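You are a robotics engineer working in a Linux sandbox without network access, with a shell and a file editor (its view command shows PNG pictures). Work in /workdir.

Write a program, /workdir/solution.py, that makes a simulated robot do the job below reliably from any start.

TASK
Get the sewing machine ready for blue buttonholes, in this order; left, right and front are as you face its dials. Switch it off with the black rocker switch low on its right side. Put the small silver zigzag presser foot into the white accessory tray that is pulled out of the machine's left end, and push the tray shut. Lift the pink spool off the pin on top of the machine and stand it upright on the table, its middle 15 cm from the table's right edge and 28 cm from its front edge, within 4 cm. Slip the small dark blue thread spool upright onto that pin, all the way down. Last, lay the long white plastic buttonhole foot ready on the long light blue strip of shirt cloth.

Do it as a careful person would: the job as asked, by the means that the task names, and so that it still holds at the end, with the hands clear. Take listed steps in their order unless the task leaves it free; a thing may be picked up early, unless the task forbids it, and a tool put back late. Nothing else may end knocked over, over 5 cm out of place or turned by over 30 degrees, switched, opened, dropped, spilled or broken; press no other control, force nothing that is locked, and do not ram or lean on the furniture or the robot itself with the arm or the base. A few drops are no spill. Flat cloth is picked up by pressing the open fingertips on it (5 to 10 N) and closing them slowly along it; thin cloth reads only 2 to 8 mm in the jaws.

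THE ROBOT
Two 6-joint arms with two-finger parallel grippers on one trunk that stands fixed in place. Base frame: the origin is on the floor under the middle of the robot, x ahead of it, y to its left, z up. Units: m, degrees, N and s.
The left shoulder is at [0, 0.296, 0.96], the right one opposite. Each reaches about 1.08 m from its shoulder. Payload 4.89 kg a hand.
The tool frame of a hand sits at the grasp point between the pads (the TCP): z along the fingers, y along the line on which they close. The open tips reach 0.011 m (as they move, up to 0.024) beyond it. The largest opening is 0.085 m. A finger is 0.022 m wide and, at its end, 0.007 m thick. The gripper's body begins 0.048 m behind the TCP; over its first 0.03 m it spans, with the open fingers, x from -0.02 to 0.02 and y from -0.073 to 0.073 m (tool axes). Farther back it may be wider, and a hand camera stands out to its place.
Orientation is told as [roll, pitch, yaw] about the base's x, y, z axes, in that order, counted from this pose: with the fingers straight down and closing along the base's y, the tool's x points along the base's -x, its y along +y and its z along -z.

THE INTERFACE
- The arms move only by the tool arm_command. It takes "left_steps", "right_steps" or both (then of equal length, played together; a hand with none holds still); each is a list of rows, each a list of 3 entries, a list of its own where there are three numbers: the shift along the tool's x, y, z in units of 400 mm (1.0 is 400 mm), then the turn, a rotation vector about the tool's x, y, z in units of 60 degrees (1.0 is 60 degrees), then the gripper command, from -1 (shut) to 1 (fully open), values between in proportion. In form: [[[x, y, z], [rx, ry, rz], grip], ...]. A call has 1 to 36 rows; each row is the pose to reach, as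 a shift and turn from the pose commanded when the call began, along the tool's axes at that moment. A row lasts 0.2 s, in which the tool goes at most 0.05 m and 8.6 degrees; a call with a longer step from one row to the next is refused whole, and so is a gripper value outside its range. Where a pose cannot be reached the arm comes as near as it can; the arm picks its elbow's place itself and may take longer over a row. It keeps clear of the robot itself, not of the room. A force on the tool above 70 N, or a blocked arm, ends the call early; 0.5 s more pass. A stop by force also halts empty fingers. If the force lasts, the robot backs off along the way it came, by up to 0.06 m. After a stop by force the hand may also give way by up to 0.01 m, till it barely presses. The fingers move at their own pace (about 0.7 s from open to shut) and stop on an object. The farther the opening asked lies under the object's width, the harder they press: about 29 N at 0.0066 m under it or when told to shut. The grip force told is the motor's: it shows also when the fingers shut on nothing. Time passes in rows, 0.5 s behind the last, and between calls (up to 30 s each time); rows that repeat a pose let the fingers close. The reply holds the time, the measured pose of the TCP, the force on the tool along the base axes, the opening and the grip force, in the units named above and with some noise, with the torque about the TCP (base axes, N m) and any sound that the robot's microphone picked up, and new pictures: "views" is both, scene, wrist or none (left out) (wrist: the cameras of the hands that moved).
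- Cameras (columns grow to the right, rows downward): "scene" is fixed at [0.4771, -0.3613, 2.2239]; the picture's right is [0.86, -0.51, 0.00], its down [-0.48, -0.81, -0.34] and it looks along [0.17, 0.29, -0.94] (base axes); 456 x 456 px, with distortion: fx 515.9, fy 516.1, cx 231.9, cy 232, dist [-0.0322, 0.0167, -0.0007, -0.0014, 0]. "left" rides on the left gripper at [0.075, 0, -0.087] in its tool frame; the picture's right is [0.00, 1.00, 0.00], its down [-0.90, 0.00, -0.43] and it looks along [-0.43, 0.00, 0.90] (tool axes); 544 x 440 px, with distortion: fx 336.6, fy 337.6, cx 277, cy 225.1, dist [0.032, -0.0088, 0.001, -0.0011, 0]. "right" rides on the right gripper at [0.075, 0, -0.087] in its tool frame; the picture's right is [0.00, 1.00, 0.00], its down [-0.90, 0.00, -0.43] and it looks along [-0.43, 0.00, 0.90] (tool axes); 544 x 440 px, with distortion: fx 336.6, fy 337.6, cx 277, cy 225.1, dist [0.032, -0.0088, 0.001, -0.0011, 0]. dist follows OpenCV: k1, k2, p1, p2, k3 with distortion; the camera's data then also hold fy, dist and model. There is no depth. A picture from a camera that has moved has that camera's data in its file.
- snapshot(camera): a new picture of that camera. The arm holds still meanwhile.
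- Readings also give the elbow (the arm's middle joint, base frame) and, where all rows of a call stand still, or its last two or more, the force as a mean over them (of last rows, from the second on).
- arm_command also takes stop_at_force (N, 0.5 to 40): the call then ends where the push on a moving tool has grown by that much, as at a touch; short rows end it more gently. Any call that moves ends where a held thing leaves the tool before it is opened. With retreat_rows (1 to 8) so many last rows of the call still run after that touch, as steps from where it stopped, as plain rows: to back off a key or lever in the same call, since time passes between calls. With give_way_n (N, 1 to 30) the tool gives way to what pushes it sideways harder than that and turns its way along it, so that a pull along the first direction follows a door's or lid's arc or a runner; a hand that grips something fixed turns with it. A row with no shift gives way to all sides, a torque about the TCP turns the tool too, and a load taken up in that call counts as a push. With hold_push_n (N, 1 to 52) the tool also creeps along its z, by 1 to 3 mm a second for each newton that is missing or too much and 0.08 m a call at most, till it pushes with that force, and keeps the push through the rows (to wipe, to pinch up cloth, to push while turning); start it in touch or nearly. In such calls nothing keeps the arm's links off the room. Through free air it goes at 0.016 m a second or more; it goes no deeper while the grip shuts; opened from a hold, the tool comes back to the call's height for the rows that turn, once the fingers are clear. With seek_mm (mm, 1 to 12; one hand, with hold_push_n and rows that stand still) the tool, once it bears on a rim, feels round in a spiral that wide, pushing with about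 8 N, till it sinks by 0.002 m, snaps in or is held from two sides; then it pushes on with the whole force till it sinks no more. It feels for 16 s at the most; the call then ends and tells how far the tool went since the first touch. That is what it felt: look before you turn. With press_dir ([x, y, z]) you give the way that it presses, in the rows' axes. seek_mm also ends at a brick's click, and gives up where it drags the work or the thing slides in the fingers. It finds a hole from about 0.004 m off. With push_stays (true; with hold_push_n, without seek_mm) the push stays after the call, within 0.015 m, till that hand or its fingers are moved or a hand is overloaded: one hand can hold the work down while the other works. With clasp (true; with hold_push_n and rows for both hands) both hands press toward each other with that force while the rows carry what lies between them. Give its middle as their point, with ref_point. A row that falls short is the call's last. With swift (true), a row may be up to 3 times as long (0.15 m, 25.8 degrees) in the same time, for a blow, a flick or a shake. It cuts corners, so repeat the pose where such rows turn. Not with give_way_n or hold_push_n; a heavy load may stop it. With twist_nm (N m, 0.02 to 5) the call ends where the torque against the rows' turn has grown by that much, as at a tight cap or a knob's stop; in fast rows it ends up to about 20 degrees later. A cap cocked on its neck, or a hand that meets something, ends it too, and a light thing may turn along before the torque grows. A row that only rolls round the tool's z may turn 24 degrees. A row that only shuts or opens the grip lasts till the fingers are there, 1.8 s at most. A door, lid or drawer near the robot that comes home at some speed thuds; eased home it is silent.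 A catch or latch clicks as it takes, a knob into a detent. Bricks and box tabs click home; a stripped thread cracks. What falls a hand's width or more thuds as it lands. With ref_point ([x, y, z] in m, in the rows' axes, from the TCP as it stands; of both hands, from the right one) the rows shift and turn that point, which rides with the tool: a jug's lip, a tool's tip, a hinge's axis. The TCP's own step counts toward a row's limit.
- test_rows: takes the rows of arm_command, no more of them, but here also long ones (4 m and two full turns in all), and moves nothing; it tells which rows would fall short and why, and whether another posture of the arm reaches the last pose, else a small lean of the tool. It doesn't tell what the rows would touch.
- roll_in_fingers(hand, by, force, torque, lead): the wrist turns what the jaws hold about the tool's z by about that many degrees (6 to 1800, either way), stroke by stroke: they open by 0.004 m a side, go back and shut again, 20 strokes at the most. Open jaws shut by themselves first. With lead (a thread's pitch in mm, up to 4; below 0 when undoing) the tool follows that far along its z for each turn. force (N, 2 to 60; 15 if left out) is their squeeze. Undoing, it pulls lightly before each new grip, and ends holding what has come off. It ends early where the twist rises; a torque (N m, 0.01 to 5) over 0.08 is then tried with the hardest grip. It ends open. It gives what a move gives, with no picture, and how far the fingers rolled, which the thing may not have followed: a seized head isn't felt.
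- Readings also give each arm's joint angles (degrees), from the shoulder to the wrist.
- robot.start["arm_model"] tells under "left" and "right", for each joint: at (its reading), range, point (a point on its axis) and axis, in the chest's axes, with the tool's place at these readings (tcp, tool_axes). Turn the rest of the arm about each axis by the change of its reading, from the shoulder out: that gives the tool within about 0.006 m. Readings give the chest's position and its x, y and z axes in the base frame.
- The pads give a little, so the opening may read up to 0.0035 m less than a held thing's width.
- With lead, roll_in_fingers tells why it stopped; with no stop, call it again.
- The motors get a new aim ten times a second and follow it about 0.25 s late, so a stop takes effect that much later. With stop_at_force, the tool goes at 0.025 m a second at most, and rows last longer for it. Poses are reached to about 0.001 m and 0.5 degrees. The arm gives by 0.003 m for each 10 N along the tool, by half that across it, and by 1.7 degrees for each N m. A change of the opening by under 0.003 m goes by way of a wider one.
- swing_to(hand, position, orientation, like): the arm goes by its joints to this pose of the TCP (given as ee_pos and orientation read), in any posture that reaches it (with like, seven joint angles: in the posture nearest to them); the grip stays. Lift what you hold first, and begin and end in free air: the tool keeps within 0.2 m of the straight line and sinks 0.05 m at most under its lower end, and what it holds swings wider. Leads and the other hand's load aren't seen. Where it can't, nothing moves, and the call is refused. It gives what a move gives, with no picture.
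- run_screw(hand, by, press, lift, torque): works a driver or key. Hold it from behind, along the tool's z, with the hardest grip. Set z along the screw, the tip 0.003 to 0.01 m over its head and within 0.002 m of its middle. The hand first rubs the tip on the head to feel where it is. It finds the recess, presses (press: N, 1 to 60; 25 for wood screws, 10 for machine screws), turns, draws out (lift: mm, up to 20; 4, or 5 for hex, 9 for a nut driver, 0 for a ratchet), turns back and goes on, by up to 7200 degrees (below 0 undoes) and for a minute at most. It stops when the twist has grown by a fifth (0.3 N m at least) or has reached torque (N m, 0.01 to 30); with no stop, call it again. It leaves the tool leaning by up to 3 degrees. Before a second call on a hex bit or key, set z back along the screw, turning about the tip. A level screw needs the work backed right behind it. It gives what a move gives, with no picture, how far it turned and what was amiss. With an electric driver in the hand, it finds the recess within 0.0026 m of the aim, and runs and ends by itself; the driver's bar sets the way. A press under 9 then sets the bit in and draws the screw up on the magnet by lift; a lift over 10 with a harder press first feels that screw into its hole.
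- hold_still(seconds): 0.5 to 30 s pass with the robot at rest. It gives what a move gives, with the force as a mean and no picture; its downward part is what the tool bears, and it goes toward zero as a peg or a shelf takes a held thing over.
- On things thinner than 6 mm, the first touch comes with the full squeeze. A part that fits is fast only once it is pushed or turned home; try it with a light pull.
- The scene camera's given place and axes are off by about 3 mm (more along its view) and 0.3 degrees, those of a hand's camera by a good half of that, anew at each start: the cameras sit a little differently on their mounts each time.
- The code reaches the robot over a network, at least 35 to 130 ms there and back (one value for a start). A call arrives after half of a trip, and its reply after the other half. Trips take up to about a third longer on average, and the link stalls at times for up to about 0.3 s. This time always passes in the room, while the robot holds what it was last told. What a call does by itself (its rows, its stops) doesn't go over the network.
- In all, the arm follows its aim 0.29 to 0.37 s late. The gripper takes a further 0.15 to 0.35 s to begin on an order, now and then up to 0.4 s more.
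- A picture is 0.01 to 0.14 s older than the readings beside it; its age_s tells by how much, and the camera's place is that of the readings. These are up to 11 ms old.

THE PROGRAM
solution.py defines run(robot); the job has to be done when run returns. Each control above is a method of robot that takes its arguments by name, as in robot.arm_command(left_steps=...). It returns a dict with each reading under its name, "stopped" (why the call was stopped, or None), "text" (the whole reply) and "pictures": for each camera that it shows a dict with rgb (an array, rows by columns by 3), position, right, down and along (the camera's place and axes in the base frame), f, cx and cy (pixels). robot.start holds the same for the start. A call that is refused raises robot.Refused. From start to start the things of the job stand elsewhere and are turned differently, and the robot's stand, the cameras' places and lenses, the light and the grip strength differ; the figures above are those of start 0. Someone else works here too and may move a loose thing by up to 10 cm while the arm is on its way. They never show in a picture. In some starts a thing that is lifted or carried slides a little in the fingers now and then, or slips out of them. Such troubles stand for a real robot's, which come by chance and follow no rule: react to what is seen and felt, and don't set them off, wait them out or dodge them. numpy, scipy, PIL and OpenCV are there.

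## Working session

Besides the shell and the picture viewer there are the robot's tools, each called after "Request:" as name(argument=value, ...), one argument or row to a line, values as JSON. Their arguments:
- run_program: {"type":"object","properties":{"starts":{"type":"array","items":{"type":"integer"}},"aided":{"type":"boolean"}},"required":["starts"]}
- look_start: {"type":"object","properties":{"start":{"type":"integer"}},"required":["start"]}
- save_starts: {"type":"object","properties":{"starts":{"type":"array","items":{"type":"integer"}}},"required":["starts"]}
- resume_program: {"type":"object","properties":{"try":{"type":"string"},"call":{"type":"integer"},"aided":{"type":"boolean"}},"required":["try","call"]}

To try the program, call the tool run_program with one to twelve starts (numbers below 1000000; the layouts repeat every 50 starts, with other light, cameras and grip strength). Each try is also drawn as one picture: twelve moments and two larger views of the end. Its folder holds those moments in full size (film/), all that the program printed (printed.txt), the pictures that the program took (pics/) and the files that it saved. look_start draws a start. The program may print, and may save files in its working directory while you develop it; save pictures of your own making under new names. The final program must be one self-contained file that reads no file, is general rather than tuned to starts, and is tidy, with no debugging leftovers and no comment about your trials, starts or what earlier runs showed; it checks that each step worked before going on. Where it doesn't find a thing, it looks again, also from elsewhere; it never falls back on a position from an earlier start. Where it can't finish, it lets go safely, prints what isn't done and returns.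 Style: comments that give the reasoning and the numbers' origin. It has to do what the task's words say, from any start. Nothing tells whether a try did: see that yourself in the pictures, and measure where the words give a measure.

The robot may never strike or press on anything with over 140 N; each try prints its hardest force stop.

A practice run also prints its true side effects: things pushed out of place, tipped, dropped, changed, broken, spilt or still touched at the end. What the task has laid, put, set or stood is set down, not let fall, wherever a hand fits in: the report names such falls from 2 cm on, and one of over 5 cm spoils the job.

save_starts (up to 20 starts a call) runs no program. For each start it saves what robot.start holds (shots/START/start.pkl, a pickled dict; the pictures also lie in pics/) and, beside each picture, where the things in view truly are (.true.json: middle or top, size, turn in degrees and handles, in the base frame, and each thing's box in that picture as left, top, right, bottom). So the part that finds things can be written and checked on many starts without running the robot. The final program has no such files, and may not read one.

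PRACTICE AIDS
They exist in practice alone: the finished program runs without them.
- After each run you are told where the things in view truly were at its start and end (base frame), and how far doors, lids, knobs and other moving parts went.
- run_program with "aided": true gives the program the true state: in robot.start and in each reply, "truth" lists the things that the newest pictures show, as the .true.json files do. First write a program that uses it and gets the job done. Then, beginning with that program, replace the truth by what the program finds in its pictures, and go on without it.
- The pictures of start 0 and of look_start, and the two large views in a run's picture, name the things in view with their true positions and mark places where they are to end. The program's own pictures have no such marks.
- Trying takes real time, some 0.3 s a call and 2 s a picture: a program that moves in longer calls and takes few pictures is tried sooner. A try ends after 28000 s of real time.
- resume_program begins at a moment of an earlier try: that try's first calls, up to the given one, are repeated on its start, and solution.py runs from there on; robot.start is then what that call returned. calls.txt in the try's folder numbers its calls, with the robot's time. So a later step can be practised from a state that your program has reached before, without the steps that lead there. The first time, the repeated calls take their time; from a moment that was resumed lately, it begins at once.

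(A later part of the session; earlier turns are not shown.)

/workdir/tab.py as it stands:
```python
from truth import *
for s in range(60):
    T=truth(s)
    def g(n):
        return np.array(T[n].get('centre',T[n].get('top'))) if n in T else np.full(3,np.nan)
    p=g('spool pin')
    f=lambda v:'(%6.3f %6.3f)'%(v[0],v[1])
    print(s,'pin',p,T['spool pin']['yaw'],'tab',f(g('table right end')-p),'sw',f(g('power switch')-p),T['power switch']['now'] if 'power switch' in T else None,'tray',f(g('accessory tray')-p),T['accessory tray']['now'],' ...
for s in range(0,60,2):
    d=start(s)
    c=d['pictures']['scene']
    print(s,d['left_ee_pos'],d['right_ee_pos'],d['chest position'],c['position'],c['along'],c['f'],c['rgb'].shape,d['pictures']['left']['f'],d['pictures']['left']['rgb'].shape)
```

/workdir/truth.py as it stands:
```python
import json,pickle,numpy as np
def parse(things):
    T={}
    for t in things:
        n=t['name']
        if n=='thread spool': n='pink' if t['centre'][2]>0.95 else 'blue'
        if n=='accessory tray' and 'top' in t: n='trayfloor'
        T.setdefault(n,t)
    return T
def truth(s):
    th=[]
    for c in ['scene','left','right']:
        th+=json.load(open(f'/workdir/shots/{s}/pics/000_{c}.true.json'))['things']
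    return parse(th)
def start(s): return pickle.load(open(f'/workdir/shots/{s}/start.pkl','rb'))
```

```bash
cd /workdir; cat shots/2/pics/000_*.true.json | python3 -c "
import sys,re
print(sys.stdin.read().replace('{\"name','\n{\"name'))"; sed -i "s/p=g('spool pin')/p=g('table right end')-np.array([-0.185,0.116,-0.294])/; s/T\['spool pin'\]\['yaw'\]/f(g('pink')-p)/; s/T\['accessory tray'\]\['now'\]/T.get('accessory tray',{}).get('now')/" tab.py; python3 tab.py
```

```text
{"time_s": 0.0, "things": [
{"name": "power switch", "centre": [0.774, -0.049, 0.818], "handles": [[0.774, -0.053, 0.819]], "moves": "turns", "axis": [-1.0, 0.0, 0.0], "pivot": [0.774, -0.047, 0.818], "now": 12.0, "shut_open": [-12.0, 12.0]}, 
{"name": "zigzag presser foot", "centre": [0.495, 0.269, 0.763], "size": [0.016, 0.031, 0.006], "yaw": 3.0, "tilt": 0, "foot_top_z": [0.76, 0.766], "box": [246, 124, 265, 135]}, 
{"name": "accessory tray", "top": [0.779, 0.312, 0.782], "size": [0.094, 0.042], "yaw": -90.0}, 
{"name": "accessory tray", "centre": [0.771, 0.354, 0.812], "handles": [[0.787, 0.409, 0.827]], "moves": "slides", "axis": [0.0, 1.0, 0.0], "now": 0.1, "shut_open": [0.0, 0.1], "box": [244, 254, 333, 320]}, 
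{"name": "thread spool", "centre": [0.82, 0.024, 1.081], "size": [0.029, 0.029, 0.054], "yaw": -59.0, "tilt": 0, "foot_top_z": [1.054, 1.108]}, 
{"name": "table right end", "top": [0.635, 0.14, 0.76], "size": [0.34, 0.16], "yaw": -90.0}, 
{"name": "thread spool", "centre": [0.505, 0.044, 0.787], "size": [0.029, 0.029, 0.054], "yaw": -83.0, "tilt": 0, "foot_top_z": [0.76, 0.814], "box": [100, 126, 133, 151]}, 
{"name": "spool pin", "top": [0.82, 0.024, 1.054], "size": [0.034, 0.034], "yaw": -90.0}, 
{"name": "white buttonhole foot", "centre": [0.621, 0.221, 0.764], "size": [0.024, 0.107, 0.009], "yaw": 106.0, "tilt": 0, "foot_top_z": [0.76, 0.769], "box": [217, 170, 246, 225]}, 
{"name": "shirt placket strip", "centre": [0.382, 0.165, 0.761], "corners": [[0.431, 0.28, 0.762], [0.342, 0.285, 0.763], [0.327, 0.048, 0.76], [0.417, 0.042, 0.76]], "top_z": 0.763, "box": [102, 12, 265, 91]}, 
{"name": "thread tension dial", "centre": [0.734, 0.163, 1.008], "handles": [[0.729, 0.163, 1.008]], "moves": "turns", "axis": [1.0, 0.0, 0.0], "pivot": [0.739, 0.163, 1.008], "now": -0.0, "shut_open": [-50.0, 50.0], "box": [162, 333, 179, 351]}, 
{"name": "reverse key", "centre": [0.737, 0.225, 0.972], "handles": [[0.734, 0.225, 0.972]], "moves": "slides", "axis": [1.0, 0.0, 0.0], "now": -0.0, "shut_open": [0.0, 0.003], "box": [216, 321, 226, 330]}, 
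{"name": "start and stop key", "centre": [0.737, 0.225, 0.946], "handles": [[0.734, 0.225, 0.946]], "moves": "slides", "axis": [1.0, 0.0, 0.0], "now": -0.0, "shut_open": [0.0, 0.003], "box": [218, 309, 229, 318]}, 
{"name": "stitch dial", "centre": [0.731, 0.004, 1.0], "handles": [[0.725, 0.004, 1.0]], "moves": "turns", "axis": [1.0, 0.0, 0.0], "pivot": [0.737, 0.004, 1.0], "now": -60.0, "shut_open": [-100.0, 100.0], "box": [36, 325, 73, 354]}, 
{"name": "winder spindle", "centre": [0.776, -0.006, 1.06], "moves": "turns", "axis": [0.0, 0.0, 1.0], "pivot": [0.776, -0.006, 1.056], "now": -0.0, "shut_open": [0.0, 360.0]}, 
{"name": "bobbin winder", "centre": [0.776, 0.001, 1.056], "handles": [[0.776, 0.008, 1.059]], "moves": "slides", "axis": [0.0, -1.0, 0.0], "now": 0.0, "shut_open": [0.0, 0.01]}]}{"time_s": 0.0, "things": [
{"name": "power switch", "centre": [0.774, -0.049, 0.818], "handles": [[0.774, -0.053, 0.819]], "moves": "turns", "axis": [-1.0, 0.0, 0.0], "pivot": [0.774, -0.047, 0.818], "now": 12.0, "shut_open": [-12.0, 12.0], "box": [279, 312, 283, 326]}, 
{"name": "zigzag presser foot", "centre": [0.495, 0.269, 0.763], "size": [0.016, 0.031, 0.006], "yaw": 3.0, "tilt": 0, "foot_top_z": [0.76, 0.766], "box": [449, 170, 468, 180]}, 
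{"name": "accessory tray", "top": [0.779, 0.312, 0.782], "size": [0.094, 0.042], "yaw": -90.0}, 
{"name": "accessory tray", "centre": [0.771, 0.354, 0.812], "handles": [[0.787, 0.409, 0.827]], "moves": "slides", "axis": [0.0, 1.0, 0.0], "now": 0.1, "shut_open": [0.0, 0.1], "box": [448, 289, 525, 353]}, 
{"name": "thread spool", "centre": [0.82, 0.024, 1.081], "size": [0.029, 0.029, 0.054], "yaw": -59.0, "tilt": 0, "foot_top_z": [1.054, 1.108]}, 
{"name": "table right end", "top": [0.635, 0.14, 0.76], "size": [0.34, 0.16], "yaw": -90.0}, 
{"name": "thread spool", "centre": [0.505, 0.044, 0.787], "size": [0.029, 0.029, 0.054], "yaw": -83.0, "tilt": 0, "foot_top_z": [0.76, 0.814], "box": [324, 173, 346, 199]}, 
{"name": "spool pin", "top": [0.82, 0.024, 1.054], "size": [0.034, 0.034], "yaw": -90.0}, 
{"name": "white buttonhole foot", "centre": [0.621, 0.221, 0.764], "size": [0.024, 0.107, 0.009], "yaw": 106.0, "tilt": 0, "foot_top_z": [0.76, 0.769], "box": [411, 212, 427, 262]}, 
{"name": "shirt placket strip", "centre": [0.382, 0.165, 0.761], "corners": [[0.431, 0.28, 0.762], [0.342, 0.285, 0.763], [0.327, 0.048, 0.76], [0.417, 0.042, 0.76]], "top_z": 0.763, "box": [335, 73, 492, 142]}, 
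{"name": "thread tension dial", "centre": [0.734, 0.163, 1.008], "handles": [[0.729, 0.163, 1.008]], "moves": "turns", "axis": [1.0, 0.0, 0.0], "pivot": [0.739, 0.163, 1.008], "now": -0.0, "shut_open": [-50.0, 50.0], "box": [421, 381, 434, 396]}, 
{"name": "reverse key", "centre": [0.737, 0.225, 0.972], "handles": [[0.734, 0.225, 0.972]], "moves": "slides", "axis": [1.0, 0.0, 0.0], "now": -0.0, "shut_open": [0.0, 0.003]}, 
{"name": "start and stop key", "centre": [0.737, 0.225, 0.946], "handles": [[0.734, 0.225, 0.946]], "moves": "slides", "axis": [1.0, 0.0, 0.0], "now": -0.0, "shut_open": [0.0, 0.003]}, 
{"name": "stitch dial", "centre": [0.731, 0.004, 1.0], "handles": [[0.725, 0.004, 1.0]], "moves": "turns", "axis": [1.0, 0.0, 0.0], "pivot": [0.737, 0.004, 1.0], "now": -60.0, "shut_open": [-100.0, 100.0], "box": [305, 368, 333, 397]}, 
{"name": "winder spindle", "centre": [0.776, -0.006, 1.06], "moves": "turns", "axis": [0.0, 0.0, 1.0], "pivot": [0.776, -0.006, 1.056], "now": -0.0, "shut_open": [0.0, 360.0], "box": [310, 436, 319, 451]}, 
{"name": "bobbin winder", "centre": [0.776, 0.001, 1.056], "handles": [[0.776, 0.008, 1.059]], "moves": "slides", "axis": [0.0, -1.0, 0.0], "now": 0.0, "shut_open": [0.0, 0.01], "box": [309, 435, 327, 447]}]}{"time_s": 0.0, "things": [
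{"name": "power switch", "centre": [0.774, -0.049, 0.818], "handles": [[0.774, -0.053, 0.819]], "moves": "turns", "axis": [-1.0, 0.0, 0.0], "pivot": [0.774, -0.047, 0.818], "now": 12.0, "shut_open": [-12.0, 12.0], "box": [350, 263, 358, 270]}, 
{"name": "zigzag presser foot", "centre": [0.495, 0.269, 0.763], "size": [0.016, 0.031, 0.006], "yaw": 3.0, "tilt": 0, "foot_top_z": [0.76, 0.766], "box": [182, 215, 194, 228]}, 
{"name": "accessory tray", "top": [0.779, 0.312, 0.782], "size": [0.094, 0.042], "yaw": -90.0}, 
{"name": "accessory tray", "centre": [0.771, 0.354, 0.812], "handles": [[0.787, 0.409, 0.827]], "moves": "slides", "axis": [0.0, 1.0, 0.0], "now": 0.1, "shut_open": [0.0, 0.1], "box": [238, 99, 285, 179]}, 
{"name": "thread spool", "centre": [0.82, 0.024, 1.081], "size": [0.029, 0.029, 0.054], "yaw": -59.0, "tilt": 0, "foot_top_z": [1.054, 1.108], "box": [367, 192, 389, 214]}, 
{"name": "table right end", "top": [0.635, 0.14, 0.76], "size": [0.34, 0.16], "yaw": -90.0}, 
{"name": "thread spool", "centre": [0.505, 0.044, 0.787], "size": [0.029, 0.029, 0.054], "yaw": -83.0, "tilt": 0, "foot_top_z": [0.76, 0.814], "box": [232, 286, 244, 301]}, 
{"name": "spool pin", "top": [0.82, 0.024, 1.054], "size": [0.034, 0.034], "yaw": -90.0}, 
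{"name": "white buttonhole foot", "centre": [0.621, 0.221, 0.764], "size": [0.024, 0.107, 0.009], "yaw": 106.0, "tilt": 0, "foot_top_z": [0.76, 0.769], "box": [223, 194, 256, 229]}, 
{"name": "shirt placket strip", "centre": [0.382, 0.165, 0.761], "corners": [[0.431, 0.28, 0.762], [0.342, 0.285, 0.763], [0.327, 0.048, 0.76], [0.417, 0.042, 0.76]], "top_z": 0.763, "box": [133, 231, 207, 328]}, 
{"name": "thread tension dial", "centre": [0.734, 0.163, 1.008], "handles": [[0.729, 0.163, 1.008]], "moves": "turns", "axis": [1.0, 0.0, 0.0], "pivot": [0.739, 0.163, 1.008], "now": -0.0, "shut_open": [-50.0, 50.0], "box": [296, 174, 305, 183]}, 
{"name": "reverse key", "centre": [0.737, 0.225, 0.972], "handles": [[0.734, 0.225, 0.972]], "moves": "slides", "axis": [1.0, 0.0, 0.0], "now": -0.0, "shut_open": [0.0, 0.003]}, 
{"name": "start and stop key", "centre": [0.737, 0.225, 0.946], "handles": [[0.734, 0.225, 0.946]], "moves": "slides", "axis": [1.0, 0.0, 0.0], "now": -0.0, "shut_open": [0.0, 0.003]}, 
{"name": "stitch dial", "centre": [0.731, 0.004, 1.0], "handles": [[0.725, 0.004, 1.0]], "moves": "turns", "axis": [1.0, 0.0, 0.0], "pivot": [0.737, 0.004, 1.0], "now": -60.0, "shut_open": [-100.0, 100.0], "box": [331, 233, 348, 253]}, 
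{"name": "winder spindle", "centre": [0.776, -0.006, 1.06], "moves": "turns", "axis": [0.0, 0.0, 1.0], "pivot": [0.776, -0.006, 1.056], "now": -0.0, "shut_open": [0.0, 360.0], "box": [362, 226, 369, 234]}, 
{"name": "bobbin winder", "centre": [0.776, 0.001, 1.056], "handles": [[0.776, 0.008, 1.059]], "moves": "slides", "axis": [0.0, -1.0, 0.0], "now": 0.0, "shut_open": [0.0, 0.01], "box": [359, 222, 370, 235]}]}
0 pin [ 1.02  -0.176  1.054] ( 0.000  0.000) tab (-0.185  0.116) sw (-0.046 -0.073) 12.0 tray (-0.049  0.329) 0.1 zz (-0.208  0.258) 63.0 bh (-0.265  0.171) -44.0 blue (-0.209  0.017) strip (-0.438  0.141) 
1 pin [ 0.87  -0.026  1.054] (-0.000  0.000) tab (-0.185  0.116) sw (-0.046 -0.073) 12.0 tray (-0.049  0.330) 0.1 zz (-0.338  0.295) 59.0 bh (-0.250  0.271) 133.0 blue (-0.238  0.023) strip (-0.438  0.141) 
2 pin [0.82  0.024 1.054] (-0.000 -0.000) tab (-0.185  0.116) sw (-0.046 -0.073) 12.0 tray (-0.049  0.330) 0.1 zz (-0.325  0.245) 3.0 bh (-0.199  0.197) 106.0 blue (-0.315  0.020) strip (-0.438  0.141) {'reverse key', 'start and stop key', 'stitch dial', 'bobbin winder', 'winder spindle', 'thread tension dial'}
3 pin [0.92  0.124 1.054] ( 0.000  0.000) tab (-0.185  0.116) sw (-0.046 -0.073) 12.0 tray (-0.049  0.330) 0.1 zz (-0.309  0.235) 163.0 bh (-0.228  0.181) 14.0 blue (-0.318  0.060) strip (-0.438  0.141) 
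4 pin [ 0.82  -0.026  1.054] (-0.000  0.000) tab (-0.185  0.116) sw (-0.046 -0.073) 12.0 tray (-0.049  0.330) 0.1 zz (-0.351  0.287) 127.0 bh (-0.210  0.164) 129.0 blue (-0.285  0.074) strip (-0.438  0.141) {'bobbin winder', 'winder spindle', 'stitch dial'}
5 pin [0.82  0.024 1.054] (-0.000 -0.000) tab (-0.185  0.116) sw (-0.046 -0.073) 12.0 tray (-0.049  0.330) 0.1 zz (-0.174  0.309) 159.0 bh (-0.257  0.198) 97.0 blue (-0.305  0.039) strip (-0.438  0.141) 
6 pin [ 0.77  -0.026  1.054] ( 0.000  0.000) tab (-0.185  0.116) sw (-0.046 -0.073) 12.0 tray (-0.049  0.330) 0.1 zz (-0.290  0.201) 61.0 bh (-0.260  0.140) 106.0 blue (-0.326  0.039) strip (-0.438  0.141) {'reverse key', 'start and stop key', 'stitch dial', 'bobbin winder', 'winder spindle', 'thread tension dial'}
7 pin [ 0.87  -0.026  1.054] (-0.000  0.000) tab (-0.185  0.116) sw (-0.046 -0.073) 12.0 tray (-0.049  0.330) 0.1 zz (-0.214  0.253) 4.0 bh (-0.236  0.172) -139.0 blue (-0.207  0.016) strip (-0.438  0.141) 
8 pin [ 0.87  -0.026  1.054] (-0.000  0.000) tab (-0.185  0.116) sw (-0.046 -0.073) 12.0 tray (-0.049  0.330) 0.1 zz (-0.315  0.214) 15.0 bh (-0.197  0.181) -171.0 blue (-0.335  0.033) strip (-0.438  0.141) 
9 pin [ 1.02  -0.176  1.054] ( 0.000  0.000) tab (-0.185  0.116) sw (-0.046 -0.073) 12.0 tray (-0.049  0.329) 0.1 zz (-0.248  0.212) 87.0 bh (-0.248  0.177) 90.0 blue (-0.221  0.017) strip (-0.438  0.141) 
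10 pin [ 0.77  -0.026  1.054] ( 0.000  0.000) tab (-0.185  0.116) sw (-0.046 -0.073) 12.0 tray (-0.049  0.330) 0.1 zz (-0.317  0.247) -133.0 bh (-0.260  0.198) 96.0 blue (-0.289  0.057) strip (-0.438  0.141) {'reverse key', 'start and stop key', 'stitch dial', 'bobbin winder', 'winder spindle', 'thread tension dial'}
11 pin [ 0.87  -0.126  1.054] (-0.000  0.000) tab (-0.185  0.116) sw (-0.046 -0.073) 12.0 tray (-0.049  0.330) 0.1 zz (-0.252  0.299) 39.0 bh (-0.239  0.215) -91.0 blue (-0.182  0.035) strip (-0.438  0.141) 
12 pin [ 0.77  -0.026  1.054] ( 0.000  0.000) tab (-0.185  0.116) sw (-0.046 -0.073) 12.0 tray (-0.049  0.330) 0.1 zz (-0.326  0.272) -118.0 bh (-0.257  0.177) -20.0 blue (-0.306  0.043) strip (-0.438  0.141) 
13 pin [0.92  0.024 1.054] ( 0.000 -0.000) tab (-0.185  0.116) sw (-0.046 -0.073) 12.0 tray (-0.049  0.330) 0.1 zz (-0.129  0.303) 93.0 bh (-0.253  0.173) 141.0 blue (-0.246  0.025) strip (-0.438  0.141) 
14 pin [ 0.77  -0.026  1.054] ( 0.000  0.000) tab (-0.185  0.116) sw (-0.046 -0.073) 12.0 tray (-0.049  0.330) 0.1 zz (-0.212  0.298) 92.0 bh (-0.159  0.201) 94.0 blue (-0.313  0.035) strip (-0.438  0.141) {'reverse key', 'start and stop key', 'bobbin winder', 'winder spindle', 'thread tension dial'}
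15 pin [ 0.87  -0.026  1.054] (-0.000  0.000) tab (-0.185  0.116) sw (-0.046 -0.073) 12.0 tray (-0.049  0.330) 0.1 zz (-0.308  0.277) 158.0 bh (-0.275  0.147) 121.0 blue (-0.227  0.022) strip (-0.438  0.141) 
16 pin [ 0.92  -0.076  1.054] ( 0.000  0.000) tab (-0.185  0.116) sw (-0.046 -0.073) 12.0 tray (-0.049  0.330) 0.1 zz (-0.238  0.229) 17.0 bh (-0.263  0.178) -90.0 blue (-0.297  0.049) strip (-0.438  0.141) 
17 pin [ 0.87  -0.026  1.054] (-0.000  0.000) tab (-0.185  0.116) sw (-0.046 -0.073) 12.0 tray (-0.049  0.330) 0.1 zz (-0.334  0.275) -145.0 bh (-0.261  0.205) 85.0 blue (-0.322  0.016) strip (-0.438  0.141) 
18 pin [ 0.97  -0.026  1.054] ( 0.000  0.000) tab (-0.185  0.116) sw (-0.046 -0.073) 12.0 tray (-0.049  0.329) 0.1 zz (-0.260  0.261) 42.0 bh (-0.218  0.182) 94.0 blue (-0.300  0.029) strip (-0.438  0.141) 
19 pin [ 0.77  -0.126  1.054] ( 0.000  0.000) tab (-0.185  0.116) sw (-0.046 -0.073) 12.0 tray (-0.049  0.330) 0.1 zz (-0.288  0.233) -32.0 bh (-0.214  0.163) 143.0 blue (-0.356  0.067) strip (-0.438  0.141) {'bobbin winder', 'hand wheel', 'thread tension dial', 'winder spindle', 'stitch dial', 'stitch length dial'}
20 pin [ 0.77  -0.226  1.054] ( 0.000  0.000) tab (-0.185  0.116) sw (   nan    nan) None tray (-0.049  0.330) 0.1 zz (-0.323  0.287) -154.0 bh (-0.218  0.198) -18.0 blue (-0.299  0.017) strip (-0.438  0.141) {'stitch length dial', 'bobbin winder', 'thread tension dial', 'winder spindle', 'stitch dial', 'hand wheel'}
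21 pin [1.02  0.024 1.054] ( 0.000 -0.000) tab (-0.185  0.116) sw (-0.046 -0.073) 12.0 tray (-0.049  0.329) 0.1 zz (-0.333  0.274) -144.0 bh (-0.227  0.180) 118.0 blue (-0.342  0.016) strip (-0.438  0.141) 
22 pin [ 0.87  -0.076  1.054] (-0.000  0.000) tab (-0.185  0.116) sw (-0.046 -0.073) 12.0 tray (-0.049  0.330) 0.1 zz (-0.169  0.200) -170.0 bh (-0.246  0.174) 55.0 blue (-0.293  0.044) strip (-0.438  0.141) {'bobbin winder', 'winder spindle', 'stitch dial'}
23 pin [ 0.82  -0.076  1.054] (-0.000  0.000) tab (-0.185  0.116) sw (-0.046 -0.073) 12.0 tray (-0.049  0.330) 0.1 zz (-0.224  0.297) 80.0 bh (-0.270  0.127) -98.0 blue (-0.275  0.025) strip (-0.438  0.141) {'stitch dial'}
24 pin [0.77  0.074 1.054] ( 0.000  0.000) tab (-0.185  0.116) sw (-0.046 -0.073) 12.0 tray (-0.049  0.330) 0.1 zz (-0.354  0.205) -157.0 bh (-0.271  0.157) -95.0 blue (-0.207  0.015) strip (-0.438  0.141) {'bobbin winder', 'winder spindle', 'stitch dial'}
25 pin [ 1.02  -0.176  1.054] ( 0.000  0.000) tab (-0.185  0.116) sw (-0.046 -0.073) 12.0 tray (-0.049  0.330) 0.1 zz (-0.242  0.210) 6.0 bh (-0.263  0.156) 82.0 blue (-0.244  0.015) strip (-0.438  0.141) 
26 pin [ 0.97  -0.126  1.054] ( 0.000  0.000) tab (-0.185  0.116) sw (-0.046 -0.073) 12.0 tray (-0.049  0.329) 0.1 zz (-0.310  0.305) -93.0 bh (-0.232  0.239) 0.0 blue (-0.361  0.063) strip (-0.438  0.141) 
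27 pin [ 1.02  -0.176  1.054] ( 0.000  0.000) tab (-0.185  0.116) sw (-0.046 -0.073) 12.0 tray (-0.049  0.329) 0.1 zz (-0.161  0.298) 150.0 bh (-0.206  0.194) 15.0 blue (-0.314  0.028) strip (-0.438  0.141) 
28 pin [0.92  0.124 1.054] ( 0.000  0.000) tab (-0.185  0.116) sw (-0.046 -0.073) 12.0 tray (-0.049  0.330) 0.1 zz (-0.314  0.288) 135.0 bh (-0.204  0.209) 162.0 blue (-0.329  0.027) strip (-0.438  0.141) 
29 pin [ 0.82  -0.176  1.054] (-0.000  0.000) tab (-0.185  0.116) sw (-0.046 -0.073) 12.0 tray (-0.049  0.330) 0.1 zz (-0.349  0.269) 82.0 bh (-0.231  0.201) -112.0 blue (-0.332  0.023) strip (-0.438  0.141) {'bobbin winder', 'thread tension dial', 'winder spindle', 'stitch dial', 'stitch length dial'}
30 pin [ 0.87  -0.026  1.054] (-0.000  0.000) tab (-0.185  0.116) sw (-0.046 -0.073) 12.0 tray (-0.049  0.330) 0.1 zz (-0.344  0.253) -142.0 bh (-0.246  0.193) 42.0 blue (-0.333  0.019) strip (-0.438  0.141) 
31 pin [ 0.97  -0.126  1.054] ( 0.000  0.000) tab (-0.185  0.116) sw (   nan    nan) None tray (-0.049  0.329) 0.1 zz (-0.307  0.231) -5.0 bh (-0.263  0.178) -90.0 blue (-0.361  0.018) strip (-0.438  0.141) 
32 pin [0.92  0.124 1.054] ( 0.000  0.000) tab (-0.185  0.116) sw (-0.046 -0.073) 12.0 tray (-0.049  0.330) 0.1 zz (-0.264  0.294) -48.0 bh (-0.237  0.207) 57.0 blue (-0.331  0.024) strip (-0.438  0.141) 
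33 pin [ 0.87  -0.076  1.054] (-0.000  0.000) tab (-0.185  0.116) sw (-0.046 -0.073) 12.0 tray (-0.049  0.330) 0.1 zz (-0.329  0.272) 83.0 bh (-0.259  0.256) -33.0 blue (-0.243  0.021) strip (-0.438  0.141) 
34 pin [ 0.77  -0.126  1.054] ( 0.000  0.000) tab (-0.185  0.116) sw (-0.046 -0.073) 12.0 tray (-0.049  0.330) 0.1 zz (-0.166  0.211) -87.0 bh (-0.263  0.178) -90.0 blue (-0.291  0.025) strip (-0.438  0.141) {'reverse key', 'start and stop key', 'stitch dial', 'bobbin winder', 'winder spindle', 'thread tension dial'}
35 pin [0.92  0.024 1.054] ( 0.000 -0.000) tab (-0.185  0.116) sw (-0.046 -0.073) 12.0 tray (-0.049  0.330) 0.1 zz (-0.213  0.304) -103.0 bh (-0.272  0.178) 168.0 blue (-0.185  0.057) strip (-0.438  0.141) 
36 pin [0.92  0.024 1.054] ( 0.000 -0.000) tab (-0.185  0.116) sw (-0.046 -0.073) 12.0 tray (-0.049  0.330) 0.1 zz (-0.216  0.248) 164.0 bh (-0.272  0.184) 2.0 blue (-0.297  0.076) strip (-0.438  0.141) 
37 pin [ 0.92  -0.076  1.054] ( 0.000  0.000) tab (-0.185  0.116) sw (-0.046 -0.073) 12.0 tray (-0.049  0.330) 0.1 zz (-0.338  0.306) 174.0 bh (-0.245  0.193) -40.0 blue (-0.347  0.029) strip (-0.438  0.141) 
38 pin [0.77  0.174 1.054] ( 0.000  0.000) tab (-0.185  0.116) sw (-0.046 -0.073) 12.0 tray (-0.049  0.330) 0.1 zz (-0.249  0.226) 67.0 bh (-0.227  0.158) -59.0 blue (-0.217  0.023) strip (-0.438  0.141) {'reverse key', 'start and stop key', 'stitch dial', 'bobbin winder', 'winder spindle', 'thread take-up lever', 'thread tension dial'}
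39 pin [0.82  0.024 1.054] (-0.000 -0.000) tab (-0.185  0.116) sw (-0.046 -0.073) 12.0 tray (-0.049  0.330) 0.1 zz (-0.330  0.197) -73.0 bh (-0.228  0.173) -43.0 blue (-0.319  0.054) strip (-0.438  0.141) {'reverse key', 'start and stop key', 'thread tension dial', 'winder spindle', 'stitch dial'}
40 pin [ 0.87  -0.026  1.054] (-0.000  0.000) tab (-0.185  0.116) sw (-0.046 -0.073) 12.0 tray (-0.049  0.330) 0.1 zz (-0.172  0.193) 50.0 bh (-0.231  0.142) 80.0 blue (-0.268  0.020) strip (-0.438  0.141) 
41 pin [ 0.82  -0.076  1.054] (-0.000  0.000) tab (-0.185  0.116) sw (   nan    nan) None tray (-0.049  0.330) 0.1 zz (-0.307  0.282) -141.0 bh (-0.261  0.202) -71.0 blue (-0.287  0.053) strip (-0.438  0.141) 
42 pin [ 0.87  -0.076  1.054] (-0.000  0.000) tab (-0.185  0.116) sw (-0.046 -0.073) 12.0 tray (-0.049  0.330) 0.1 zz (-0.130  0.200) 130.0 bh (-0.259  0.158) 76.0 blue (-0.305  0.027) strip (-0.438  0.141) 
43 pin [ 0.92  -0.076  1.054] ( 0.000  0.000) tab (-0.185  0.116) sw (-0.046 -0.073) 12.0 tray (-0.049  0.330) 0.1 zz (-0.349  0.192) -16.0 bh (-0.194  0.164) -14.0 blue (-0.285  0.017) strip (-0.438  0.141) 
44 pin [0.87  0.024 1.054] (-0.000 -0.000) tab (-0.185  0.116) sw (-0.046 -0.073) 12.0 tray (-0.049  0.330) 0.1 zz (-0.333  0.209) -80.0 bh (-0.254  0.165) 146.0 blue (-0.288  0.052) strip (-0.438  0.141) 
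45 pin [0.82  0.024 1.054] (-0.000 -0.000) tab (-0.185  0.116) sw (-0.046 -0.073) 12.0 tray (-0.049  0.330) 0.1 zz (-0.337  0.292) -169.0 bh (-0.268  0.168) 103.0 blue (-0.310  0.052) strip (-0.438  0.141) {'winder spindle', 'stitch dial'}
46 pin [0.82  0.024 1.054] (-0.000 -0.000) tab (-0.185  0.116) sw (-0.046 -0.073) 12.0 tray (-0.049  0.330) 0.1 zz (-0.296  0.301) 147.0 bh (-0.251  0.214) 82.0 blue (-0.346  0.018) strip (-0.438  0.141) 
47 pin [ 0.77  -0.126  1.054] ( 0.000  0.000) tab (-0.185  0.116) sw (   nan    nan) None tray (-0.049  0.330) 0.1 zz (-0.346  0.313) -117.0 bh (-0.236  0.243) 104.0 blue (-0.330  0.063) strip (-0.438  0.141) {'bobbin winder', 'winder spindle', 'stitch dial'}
48 pin [ 0.82  -0.076  1.054] (-0.000  0.000) tab (-0.185  0.116) sw (-0.046 -0.073) 12.0 tray (-0.049  0.330) 0.1 zz (-0.307  0.306) -146.0 bh (-0.242  0.222) -151.0 blue (-0.343  0.071) strip (-0.438  0.141) 
49 pin [ 0.77  -0.026  1.054] ( 0.000  0.000) tab (-0.185  0.116) sw (-0.046 -0.073) 12.0 tray (-0.049  0.330) 0.1 zz (-0.350  0.264) 141.0 bh (-0.237  0.193) -5.0 blue (-0.308  0.072) strip (-0.438  0.141) {'reverse key', 'start and stop key', 'stitch dial', 'bobbin winder', 'winder spindle', 'thread tension dial'}
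50 pin [ 1.02  -0.176  1.054] ( 0.000  0.000) tab (-0.185  0.116) sw (-0.046 -0.073) 12.0 tray (-0.049  0.329) 0.1 zz (-0.208  0.258) 63.0 bh (-0.265  0.171) -44.0 blue (-0.209  0.017) strip (-0.438  0.141) 
51 pin [ 0.87  -0.026  1.054] (-0.000  0.000) tab (-0.185  0.116) sw (-0.046 -0.073) 12.0 tray (-0.049  0.330) 0.1 zz (-0.338  0.295) 59.0 bh (-0.250  0.271) 133.0 blue (-0.238  0.023) strip (-0.438  0.141) 
52 pin [0.82  0.024 1.054] (-0.000 -0.000) tab (-0.185  0.116) sw (-0.046 -0.073) 12.0 tray (-0.049  0.330) 0.1 zz (-0.325  0.246) 3.0 bh (-0.199  0.197) 106.0 blue (-0.315  0.020) strip (-0.438  0.141) {'stitch dial', 'reverse key', 'start and stop key', 'thread tension dial'}
53 pin [0.92  0.124 1.054] ( 0.000  0.000) tab (-0.185  0.116) sw (-0.046 -0.073) 12.0 tray (-0.049  0.330) 0.1 zz (-0.309  0.235) 163.0 bh (-0.228  0.181) 14.0 blue (-0.318  0.060) strip (-0.438  0.141) 
54 pin [ 0.82  -0.026  1.054] (-0.000  0.000) tab (-0.185  0.116) sw (-0.046 -0.073) 12.0 tray (-0.049  0.330) 0.1 zz (-0.351  0.287) 127.0 bh (-0.210  0.164) 129.0 blue (-0.285  0.074) strip (-0.438  0.141) 
55 pin [0.82  0.024 1.054] (-0.000 -0.000) tab (-0.185  0.116) sw (-0.046 -0.073) 12.0 tray (-0.049  0.330) 0.1 zz (-0.174  0.309) 159.0 bh (-0.257  0.198) 97.0 blue (-0.305  0.039) strip (-0.438  0.141) {'reverse key', 'thread tension dial'}
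56 pin [ 0.77  -0.026  1.054] ( 0.000  0.000) tab (-0.185  0.116) sw (-0.046 -0.073) 12.0 tray (-0.049  0.330) 0.1 zz (-0.290  0.201) 61.0 bh (-0.260  0.140) 106.0 blue (-0.326  0.039) strip (-0.438  0.141) {'reverse key', 'start and stop key', 'stitch dial', 'bobbin winder', 'winder spindle', 'thread tension dial'}
57 pin [ 0.87  -0.026  1.054] (-0.000  0.000) tab (-0.185  0.116) sw (-0.046 -0.073) 12.0 tray (-0.049  0.330) 0.1 zz (-0.214  0.253) 4.0 bh (-0.236  0.172) -139.0 blue (-0.207  0.016) strip (-0.438  0.141) 
58 pin [ 0.87  -0.026  1.054] (-0.000  0.000) tab (-0.185  0.116) sw (-0.046 -0.073) 12.0 tray (-0.049  0.330) 0.1 zz (-0.315  0.214) 15.0 bh (-0.197  0.181) -171.0 blue (-0.335  0.033) strip (-0.438  0.141) 
59 pin [ 1.02  -0.176  1.054] ( 0.000  0.000) tab (-0.185  0.116) sw (-0.046 -0.073) 12.0 tray (-0.049  0.329) 0.1 zz (-0.248  0.212) 87.0 bh (-0.248  0.177) 90.0 blue (-0.221  0.017) strip (-0.438  0.141) 
0 [0.3678, 0.1238, 1.2631] [0.4043, -0.2479, 1.2983] [0.0, 0.0001, 0.96] [ 0.4771 -0.3613  2.2239] [ 0.1732  0.2888 -0.9416] 515.9 (456, 456, 3) 336.6 (440, 544, 3)
2 [0.4695, 0.3059, 1.2634] [0.3839, -0.0551, 1.2636] [-0.0001, 0.0002, 0.9599] [ 0.4136 -0.0859  2.2278] [ 0.1126  0.1839 -0.9765] 593.1 (456, 456, 3) 336.6 (440, 544, 3)
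4 [0.3352, 0.1959, 1.3037] [0.3816, -0.0701, 1.2633] [-0.0001, 0.0, 0.9601] [ 0.4035 -0.0921  2.2625] [ 0.1197  0.1473 -0.9818] 593.1 (456, 456, 3) 336.6 (440, 544, 3)
6 [0.4118, 0.2353, 1.2861] [0.3808, -0.0746, 1.2911] [-0.0, -0.0001, 0.96] [0.4378 0.1592 1.9125] [ 0.054  -0.163  -0.9851] 443.5 (456, 456, 3) 336.6 (440, 544, 3)
8 [0.4216, 0.2169, 1.2848] [0.3664, -0.1272, 1.2631] [-0.0002, -0.0002, 0.9602] [ 0.5001 -0.1599  2.2413] [ 0.0613  0.1965 -0.9786] 589.3 (456, 456, 3) 336.6 (440, 544, 3)
10 [0.4168, 0.2263, 1.2634] [0.373, -0.1066, 1.2631] [0.0002, -0.0001, 0.96] [ 0.4402 -0.1512  2.2283] [ 0.0205  0.1748 -0.9844] 581.0 (456, 456, 3) 336.6 (440, 544, 3)
12 [0.3777, 0.2871, 1.3344] [0.3669, -0.127, 1.3365] [0.0, -0.0001, 0.9601] [ 0.4906 -0.0081  1.9443] [-0.0132  0.0909 -0.9958] 437.5 (456, 456, 3) 336.6 (440, 544, 3)
14 [0.4233, 0.2145, 1.2633] [0.3704, -0.1156, 1.3192] [-0.0001, -0.0002, 0.9601] [ 0.4627 -0.1263  2.2712] [-0.0024  0.1321 -0.9912] 593.1 (456, 456, 3) 336.6 (440, 544, 3)
16 [0.4351, 0.1891, 1.2634] [0.3707, -0.1147, 1.2631] [0.0, 0.0001, 0.96] [ 0.3899 -0.3476  2.1769] [ 0.258   0.3005 -0.9182] 593.1 (456, 456, 3) 336.6 (440, 544, 3)
18 [0.352, 0.1636, 1.3058] [0.3709, -0.113, 1.2629] [-0.0, 0.0001, 0.9598] [ 0.5517 -0.2592  2.2307] [ 0.0989  0.2732 -0.9569] 593.1 (456, 456, 3) 336.6 (440, 544, 3)
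20 [0.3706, 0.1162, 1.2635] [0.409, -0.2399, 1.2633] [0.0001, -0.0, 0.9601] [ 0.713  -0.2179  1.8498] [-0.1958  0.1777 -0.9644] 390.0 (456, 456, 3) 336.6 (440, 544, 3)
22 [0.3503, 0.1673, 1.3107] [0.4376, -0.1827, 1.2633] [-0.0001, -0.0, 0.9602] [ 0.589  -0.1508  2.2689] [-0.0176  0.0778 -0.9968] 593.1 (456, 456, 3) 336.6 (440, 544, 3)
24 [0.3507, 0.3194, 1.3517] [0.3875, -0.0203, 1.3169] [-0.0001, 0.0, 0.9601] [0.8844 0.0477 2.2206] [-0.3066  0.1153 -0.9448] 593.1 (456, 456, 3) 336.6 (440, 544, 3)
26 [0.4347, 0.1892, 1.2636] [0.3598, -0.6225, 1.2632] [0.0001, -0.0001, 0.96] [ 0.387  -0.4717  2.3354] [ 0.218   0.3413 -0.9143] 593.1 (456, 456, 3) 336.6 (440, 544, 3)
28 [0.3824, 0.2805, 1.286] [0.3831, -0.0604, 1.2635] [0.0001, 0.0001, 0.96] [ 0.5131 -0.0624  1.8618] [ 0.1371  0.306  -0.9421] 439.7 (456, 456, 3) 336.6 (440, 544, 3)
30 [0.3393, 0.1881, 1.3263] [0.3713, -0.1121, 1.2631] [0.0001, -0.0001, 0.9599] [ 0.4825 -0.1486  1.9136] [ 0.1124  0.2529 -0.9609] 441.2 (456, 456, 3) 336.6 (440, 544, 3)
32 [0.3516, 0.3184, 1.3688] [0.3839, -0.0557, 1.2634] [0.0001, 0.0, 0.9599] [ 0.2303 -0.0839  2.2315] [ 0.2926  0.2279 -0.9287] 593.1 (456, 456, 3) 336.6 (440, 544, 3)
34 [0.4243, 0.2118, 1.2631] [0.353, -0.1614, 1.3036] [0.0, 0.0, 0.96] [ 0.4936 -0.0583  1.9246] [-0.0308  0.0053 -0.9995] 433.2 (456, 456, 3) 336.6 (440, 544, 3)
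36 [0.3373, 0.192, 1.3119] [0.3808, -0.0748, 1.2633] [0.0001, -0.0, 0.96] [ 0.8125 -0.082   2.2443] [-0.1234  0.1749 -0.9768] 572.8 (456, 456, 3) 336.6 (440, 544, 3)
38 [0.4128, 0.379, 1.2634] [0.3878, -0.0074, 1.2638] [-0.0, -0.0002, 0.96] [ 0.3226 -0.0239  1.8482] [ 0.2047  0.3207 -0.9248] 470.9 (456, 456, 3) 336.6 (440, 544, 3)
40 [0.3354, 0.1952, 1.3284] [0.3695, -0.1179, 1.3061] [0.0001, -0.0001, 0.9599] [ 0.6561 -0.094   2.2774] [-0.0496  0.1319 -0.99  ] 593.1 (456, 456, 3) 336.6 (440, 544, 3)
42 [0.4336, 0.1923, 1.2635] [0.3751, -0.0995, 1.2997] [-0.0, -0.0002, 0.96] [ 0.5273 -0.2025  1.8961] [ 0.1818  0.2244 -0.9574] 593.1 (456, 456, 3) 336.6 (440, 544, 3)
44 [0.323, 0.2152, 1.3537] [0.3773, -0.0889, 1.2632] [-0.0002, -0.0001, 0.96] [ 0.6369 -0.0785  2.2913] [-0.0441  0.1384 -0.9894] 593.1 (456, 456, 3) 336.6 (440, 544, 3)
46 [0.4296, 0.3601, 1.2951] [0.384, -0.0545, 1.3045] [0.0001, -0.0, 0.9599] [ 0.7933 -0.0832  2.2206] [-0.1776  0.1845 -0.9667] 568.6 (456, 456, 3) 336.6 (440, 544, 3)
48 [0.3388, 0.1894, 1.3325] [0.3683, -0.1222, 1.2936] [-0.0, -0.0001, 0.9599] [ 0.4615 -0.1996  1.9195] [ 0.108   0.2437 -0.9638] 476.8 (456, 456, 3) 336.6 (440, 544, 3)
50 [0.3662, 0.1283, 1.31] [0.3416, -0.1839, 1.2901] [0.0002, 0.0001, 0.96] [ 0.7349 -0.2586  1.9372] [-0.0499  0.2338 -0.971 ] 423.7 (456, 456, 3) 336.6 (440, 544, 3)
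52 [0.4527, 0.3302, 1.2633] [0.3786, -0.0846, 1.2633] [-0.0001, -0.0001, 0.96] [ 0.3068 -0.0557  2.221 ] [ 0.1874  0.0974 -0.9774] 593.1 (456, 456, 3) 336.6 (440, 544, 3)
54 [0.3494, 0.1683, 1.284] [0.381, -0.0725, 1.3062] [-0.0001, 0.0001, 0.96] [ 0.4301 -0.1288  1.9037] [ 0.1236  0.2384 -0.9633] 443.1 (456, 456, 3) 336.6 (440, 544, 3)
56 [0.4265, 0.2076, 1.2635] [0.3762, -0.0953, 1.3251] [0.0, -0.0001, 0.96] [ 0.499  -0.0621  2.2826] [-0.0021  0.032  -0.9995] 554.0 (456, 456, 3) 336.6 (440, 544, 3)
58 [0.345, 0.1771, 1.3304] [0.3694, -0.1186, 1.263] [-0.0001, -0.0002, 0.9599] [ 0.5792 -0.0927  1.9294] [-0.0124  0.1552 -0.9878] 446.6 (456, 456, 3) 336.6 (440, 544, 3)
```

```bash
cd /workdir; mkdir -p v; cat > mont.py <<'E'
import sys,cv2,numpy as np
def mont(ims,cols,out,scale=1):
    h=max(i.shape[0] for i in ims); w=max(i.shape[1] for i in ims)
    rows=(len(ims)+cols-1)//cols
    M=np.zeros((rows*h,cols*w,3),np.uint8)
    for k,i in enumerate(ims):
        if i.ndim==2: i=cv2.cvtColor(i,cv2.COLOR_GRAY2BGR)
        M[k//cols*h:k//cols*h+i.shape[0],k%cols*w:k%cols*w+i.shape[1]]=i
    if scale!=1: M=cv2.resize(M,None,fx=scale,fy=scale,interpolation=cv2.INTER_CUBIC if scale>1 else cv2.INTER_AREA)
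    cv2.imwrite(out,M)
if __name__=='__main__':
    out,cols,scale=sys.argv[1],int(sys.argv[2]),float(sys.argv[3])
    mont([cv2.imread(f) for f in sys.argv[4:]],cols,out,scale)
E
python3 mont.py v/a.png 4 1 shots/{0,1,2,3,6,12,20,24,26,38,42,47}/pics/000_scene.png; python3 mont.py v/b.png 2 1.6 shots/{6,38}/pics/000_{left,right}.png
```

```text
(no output)
```

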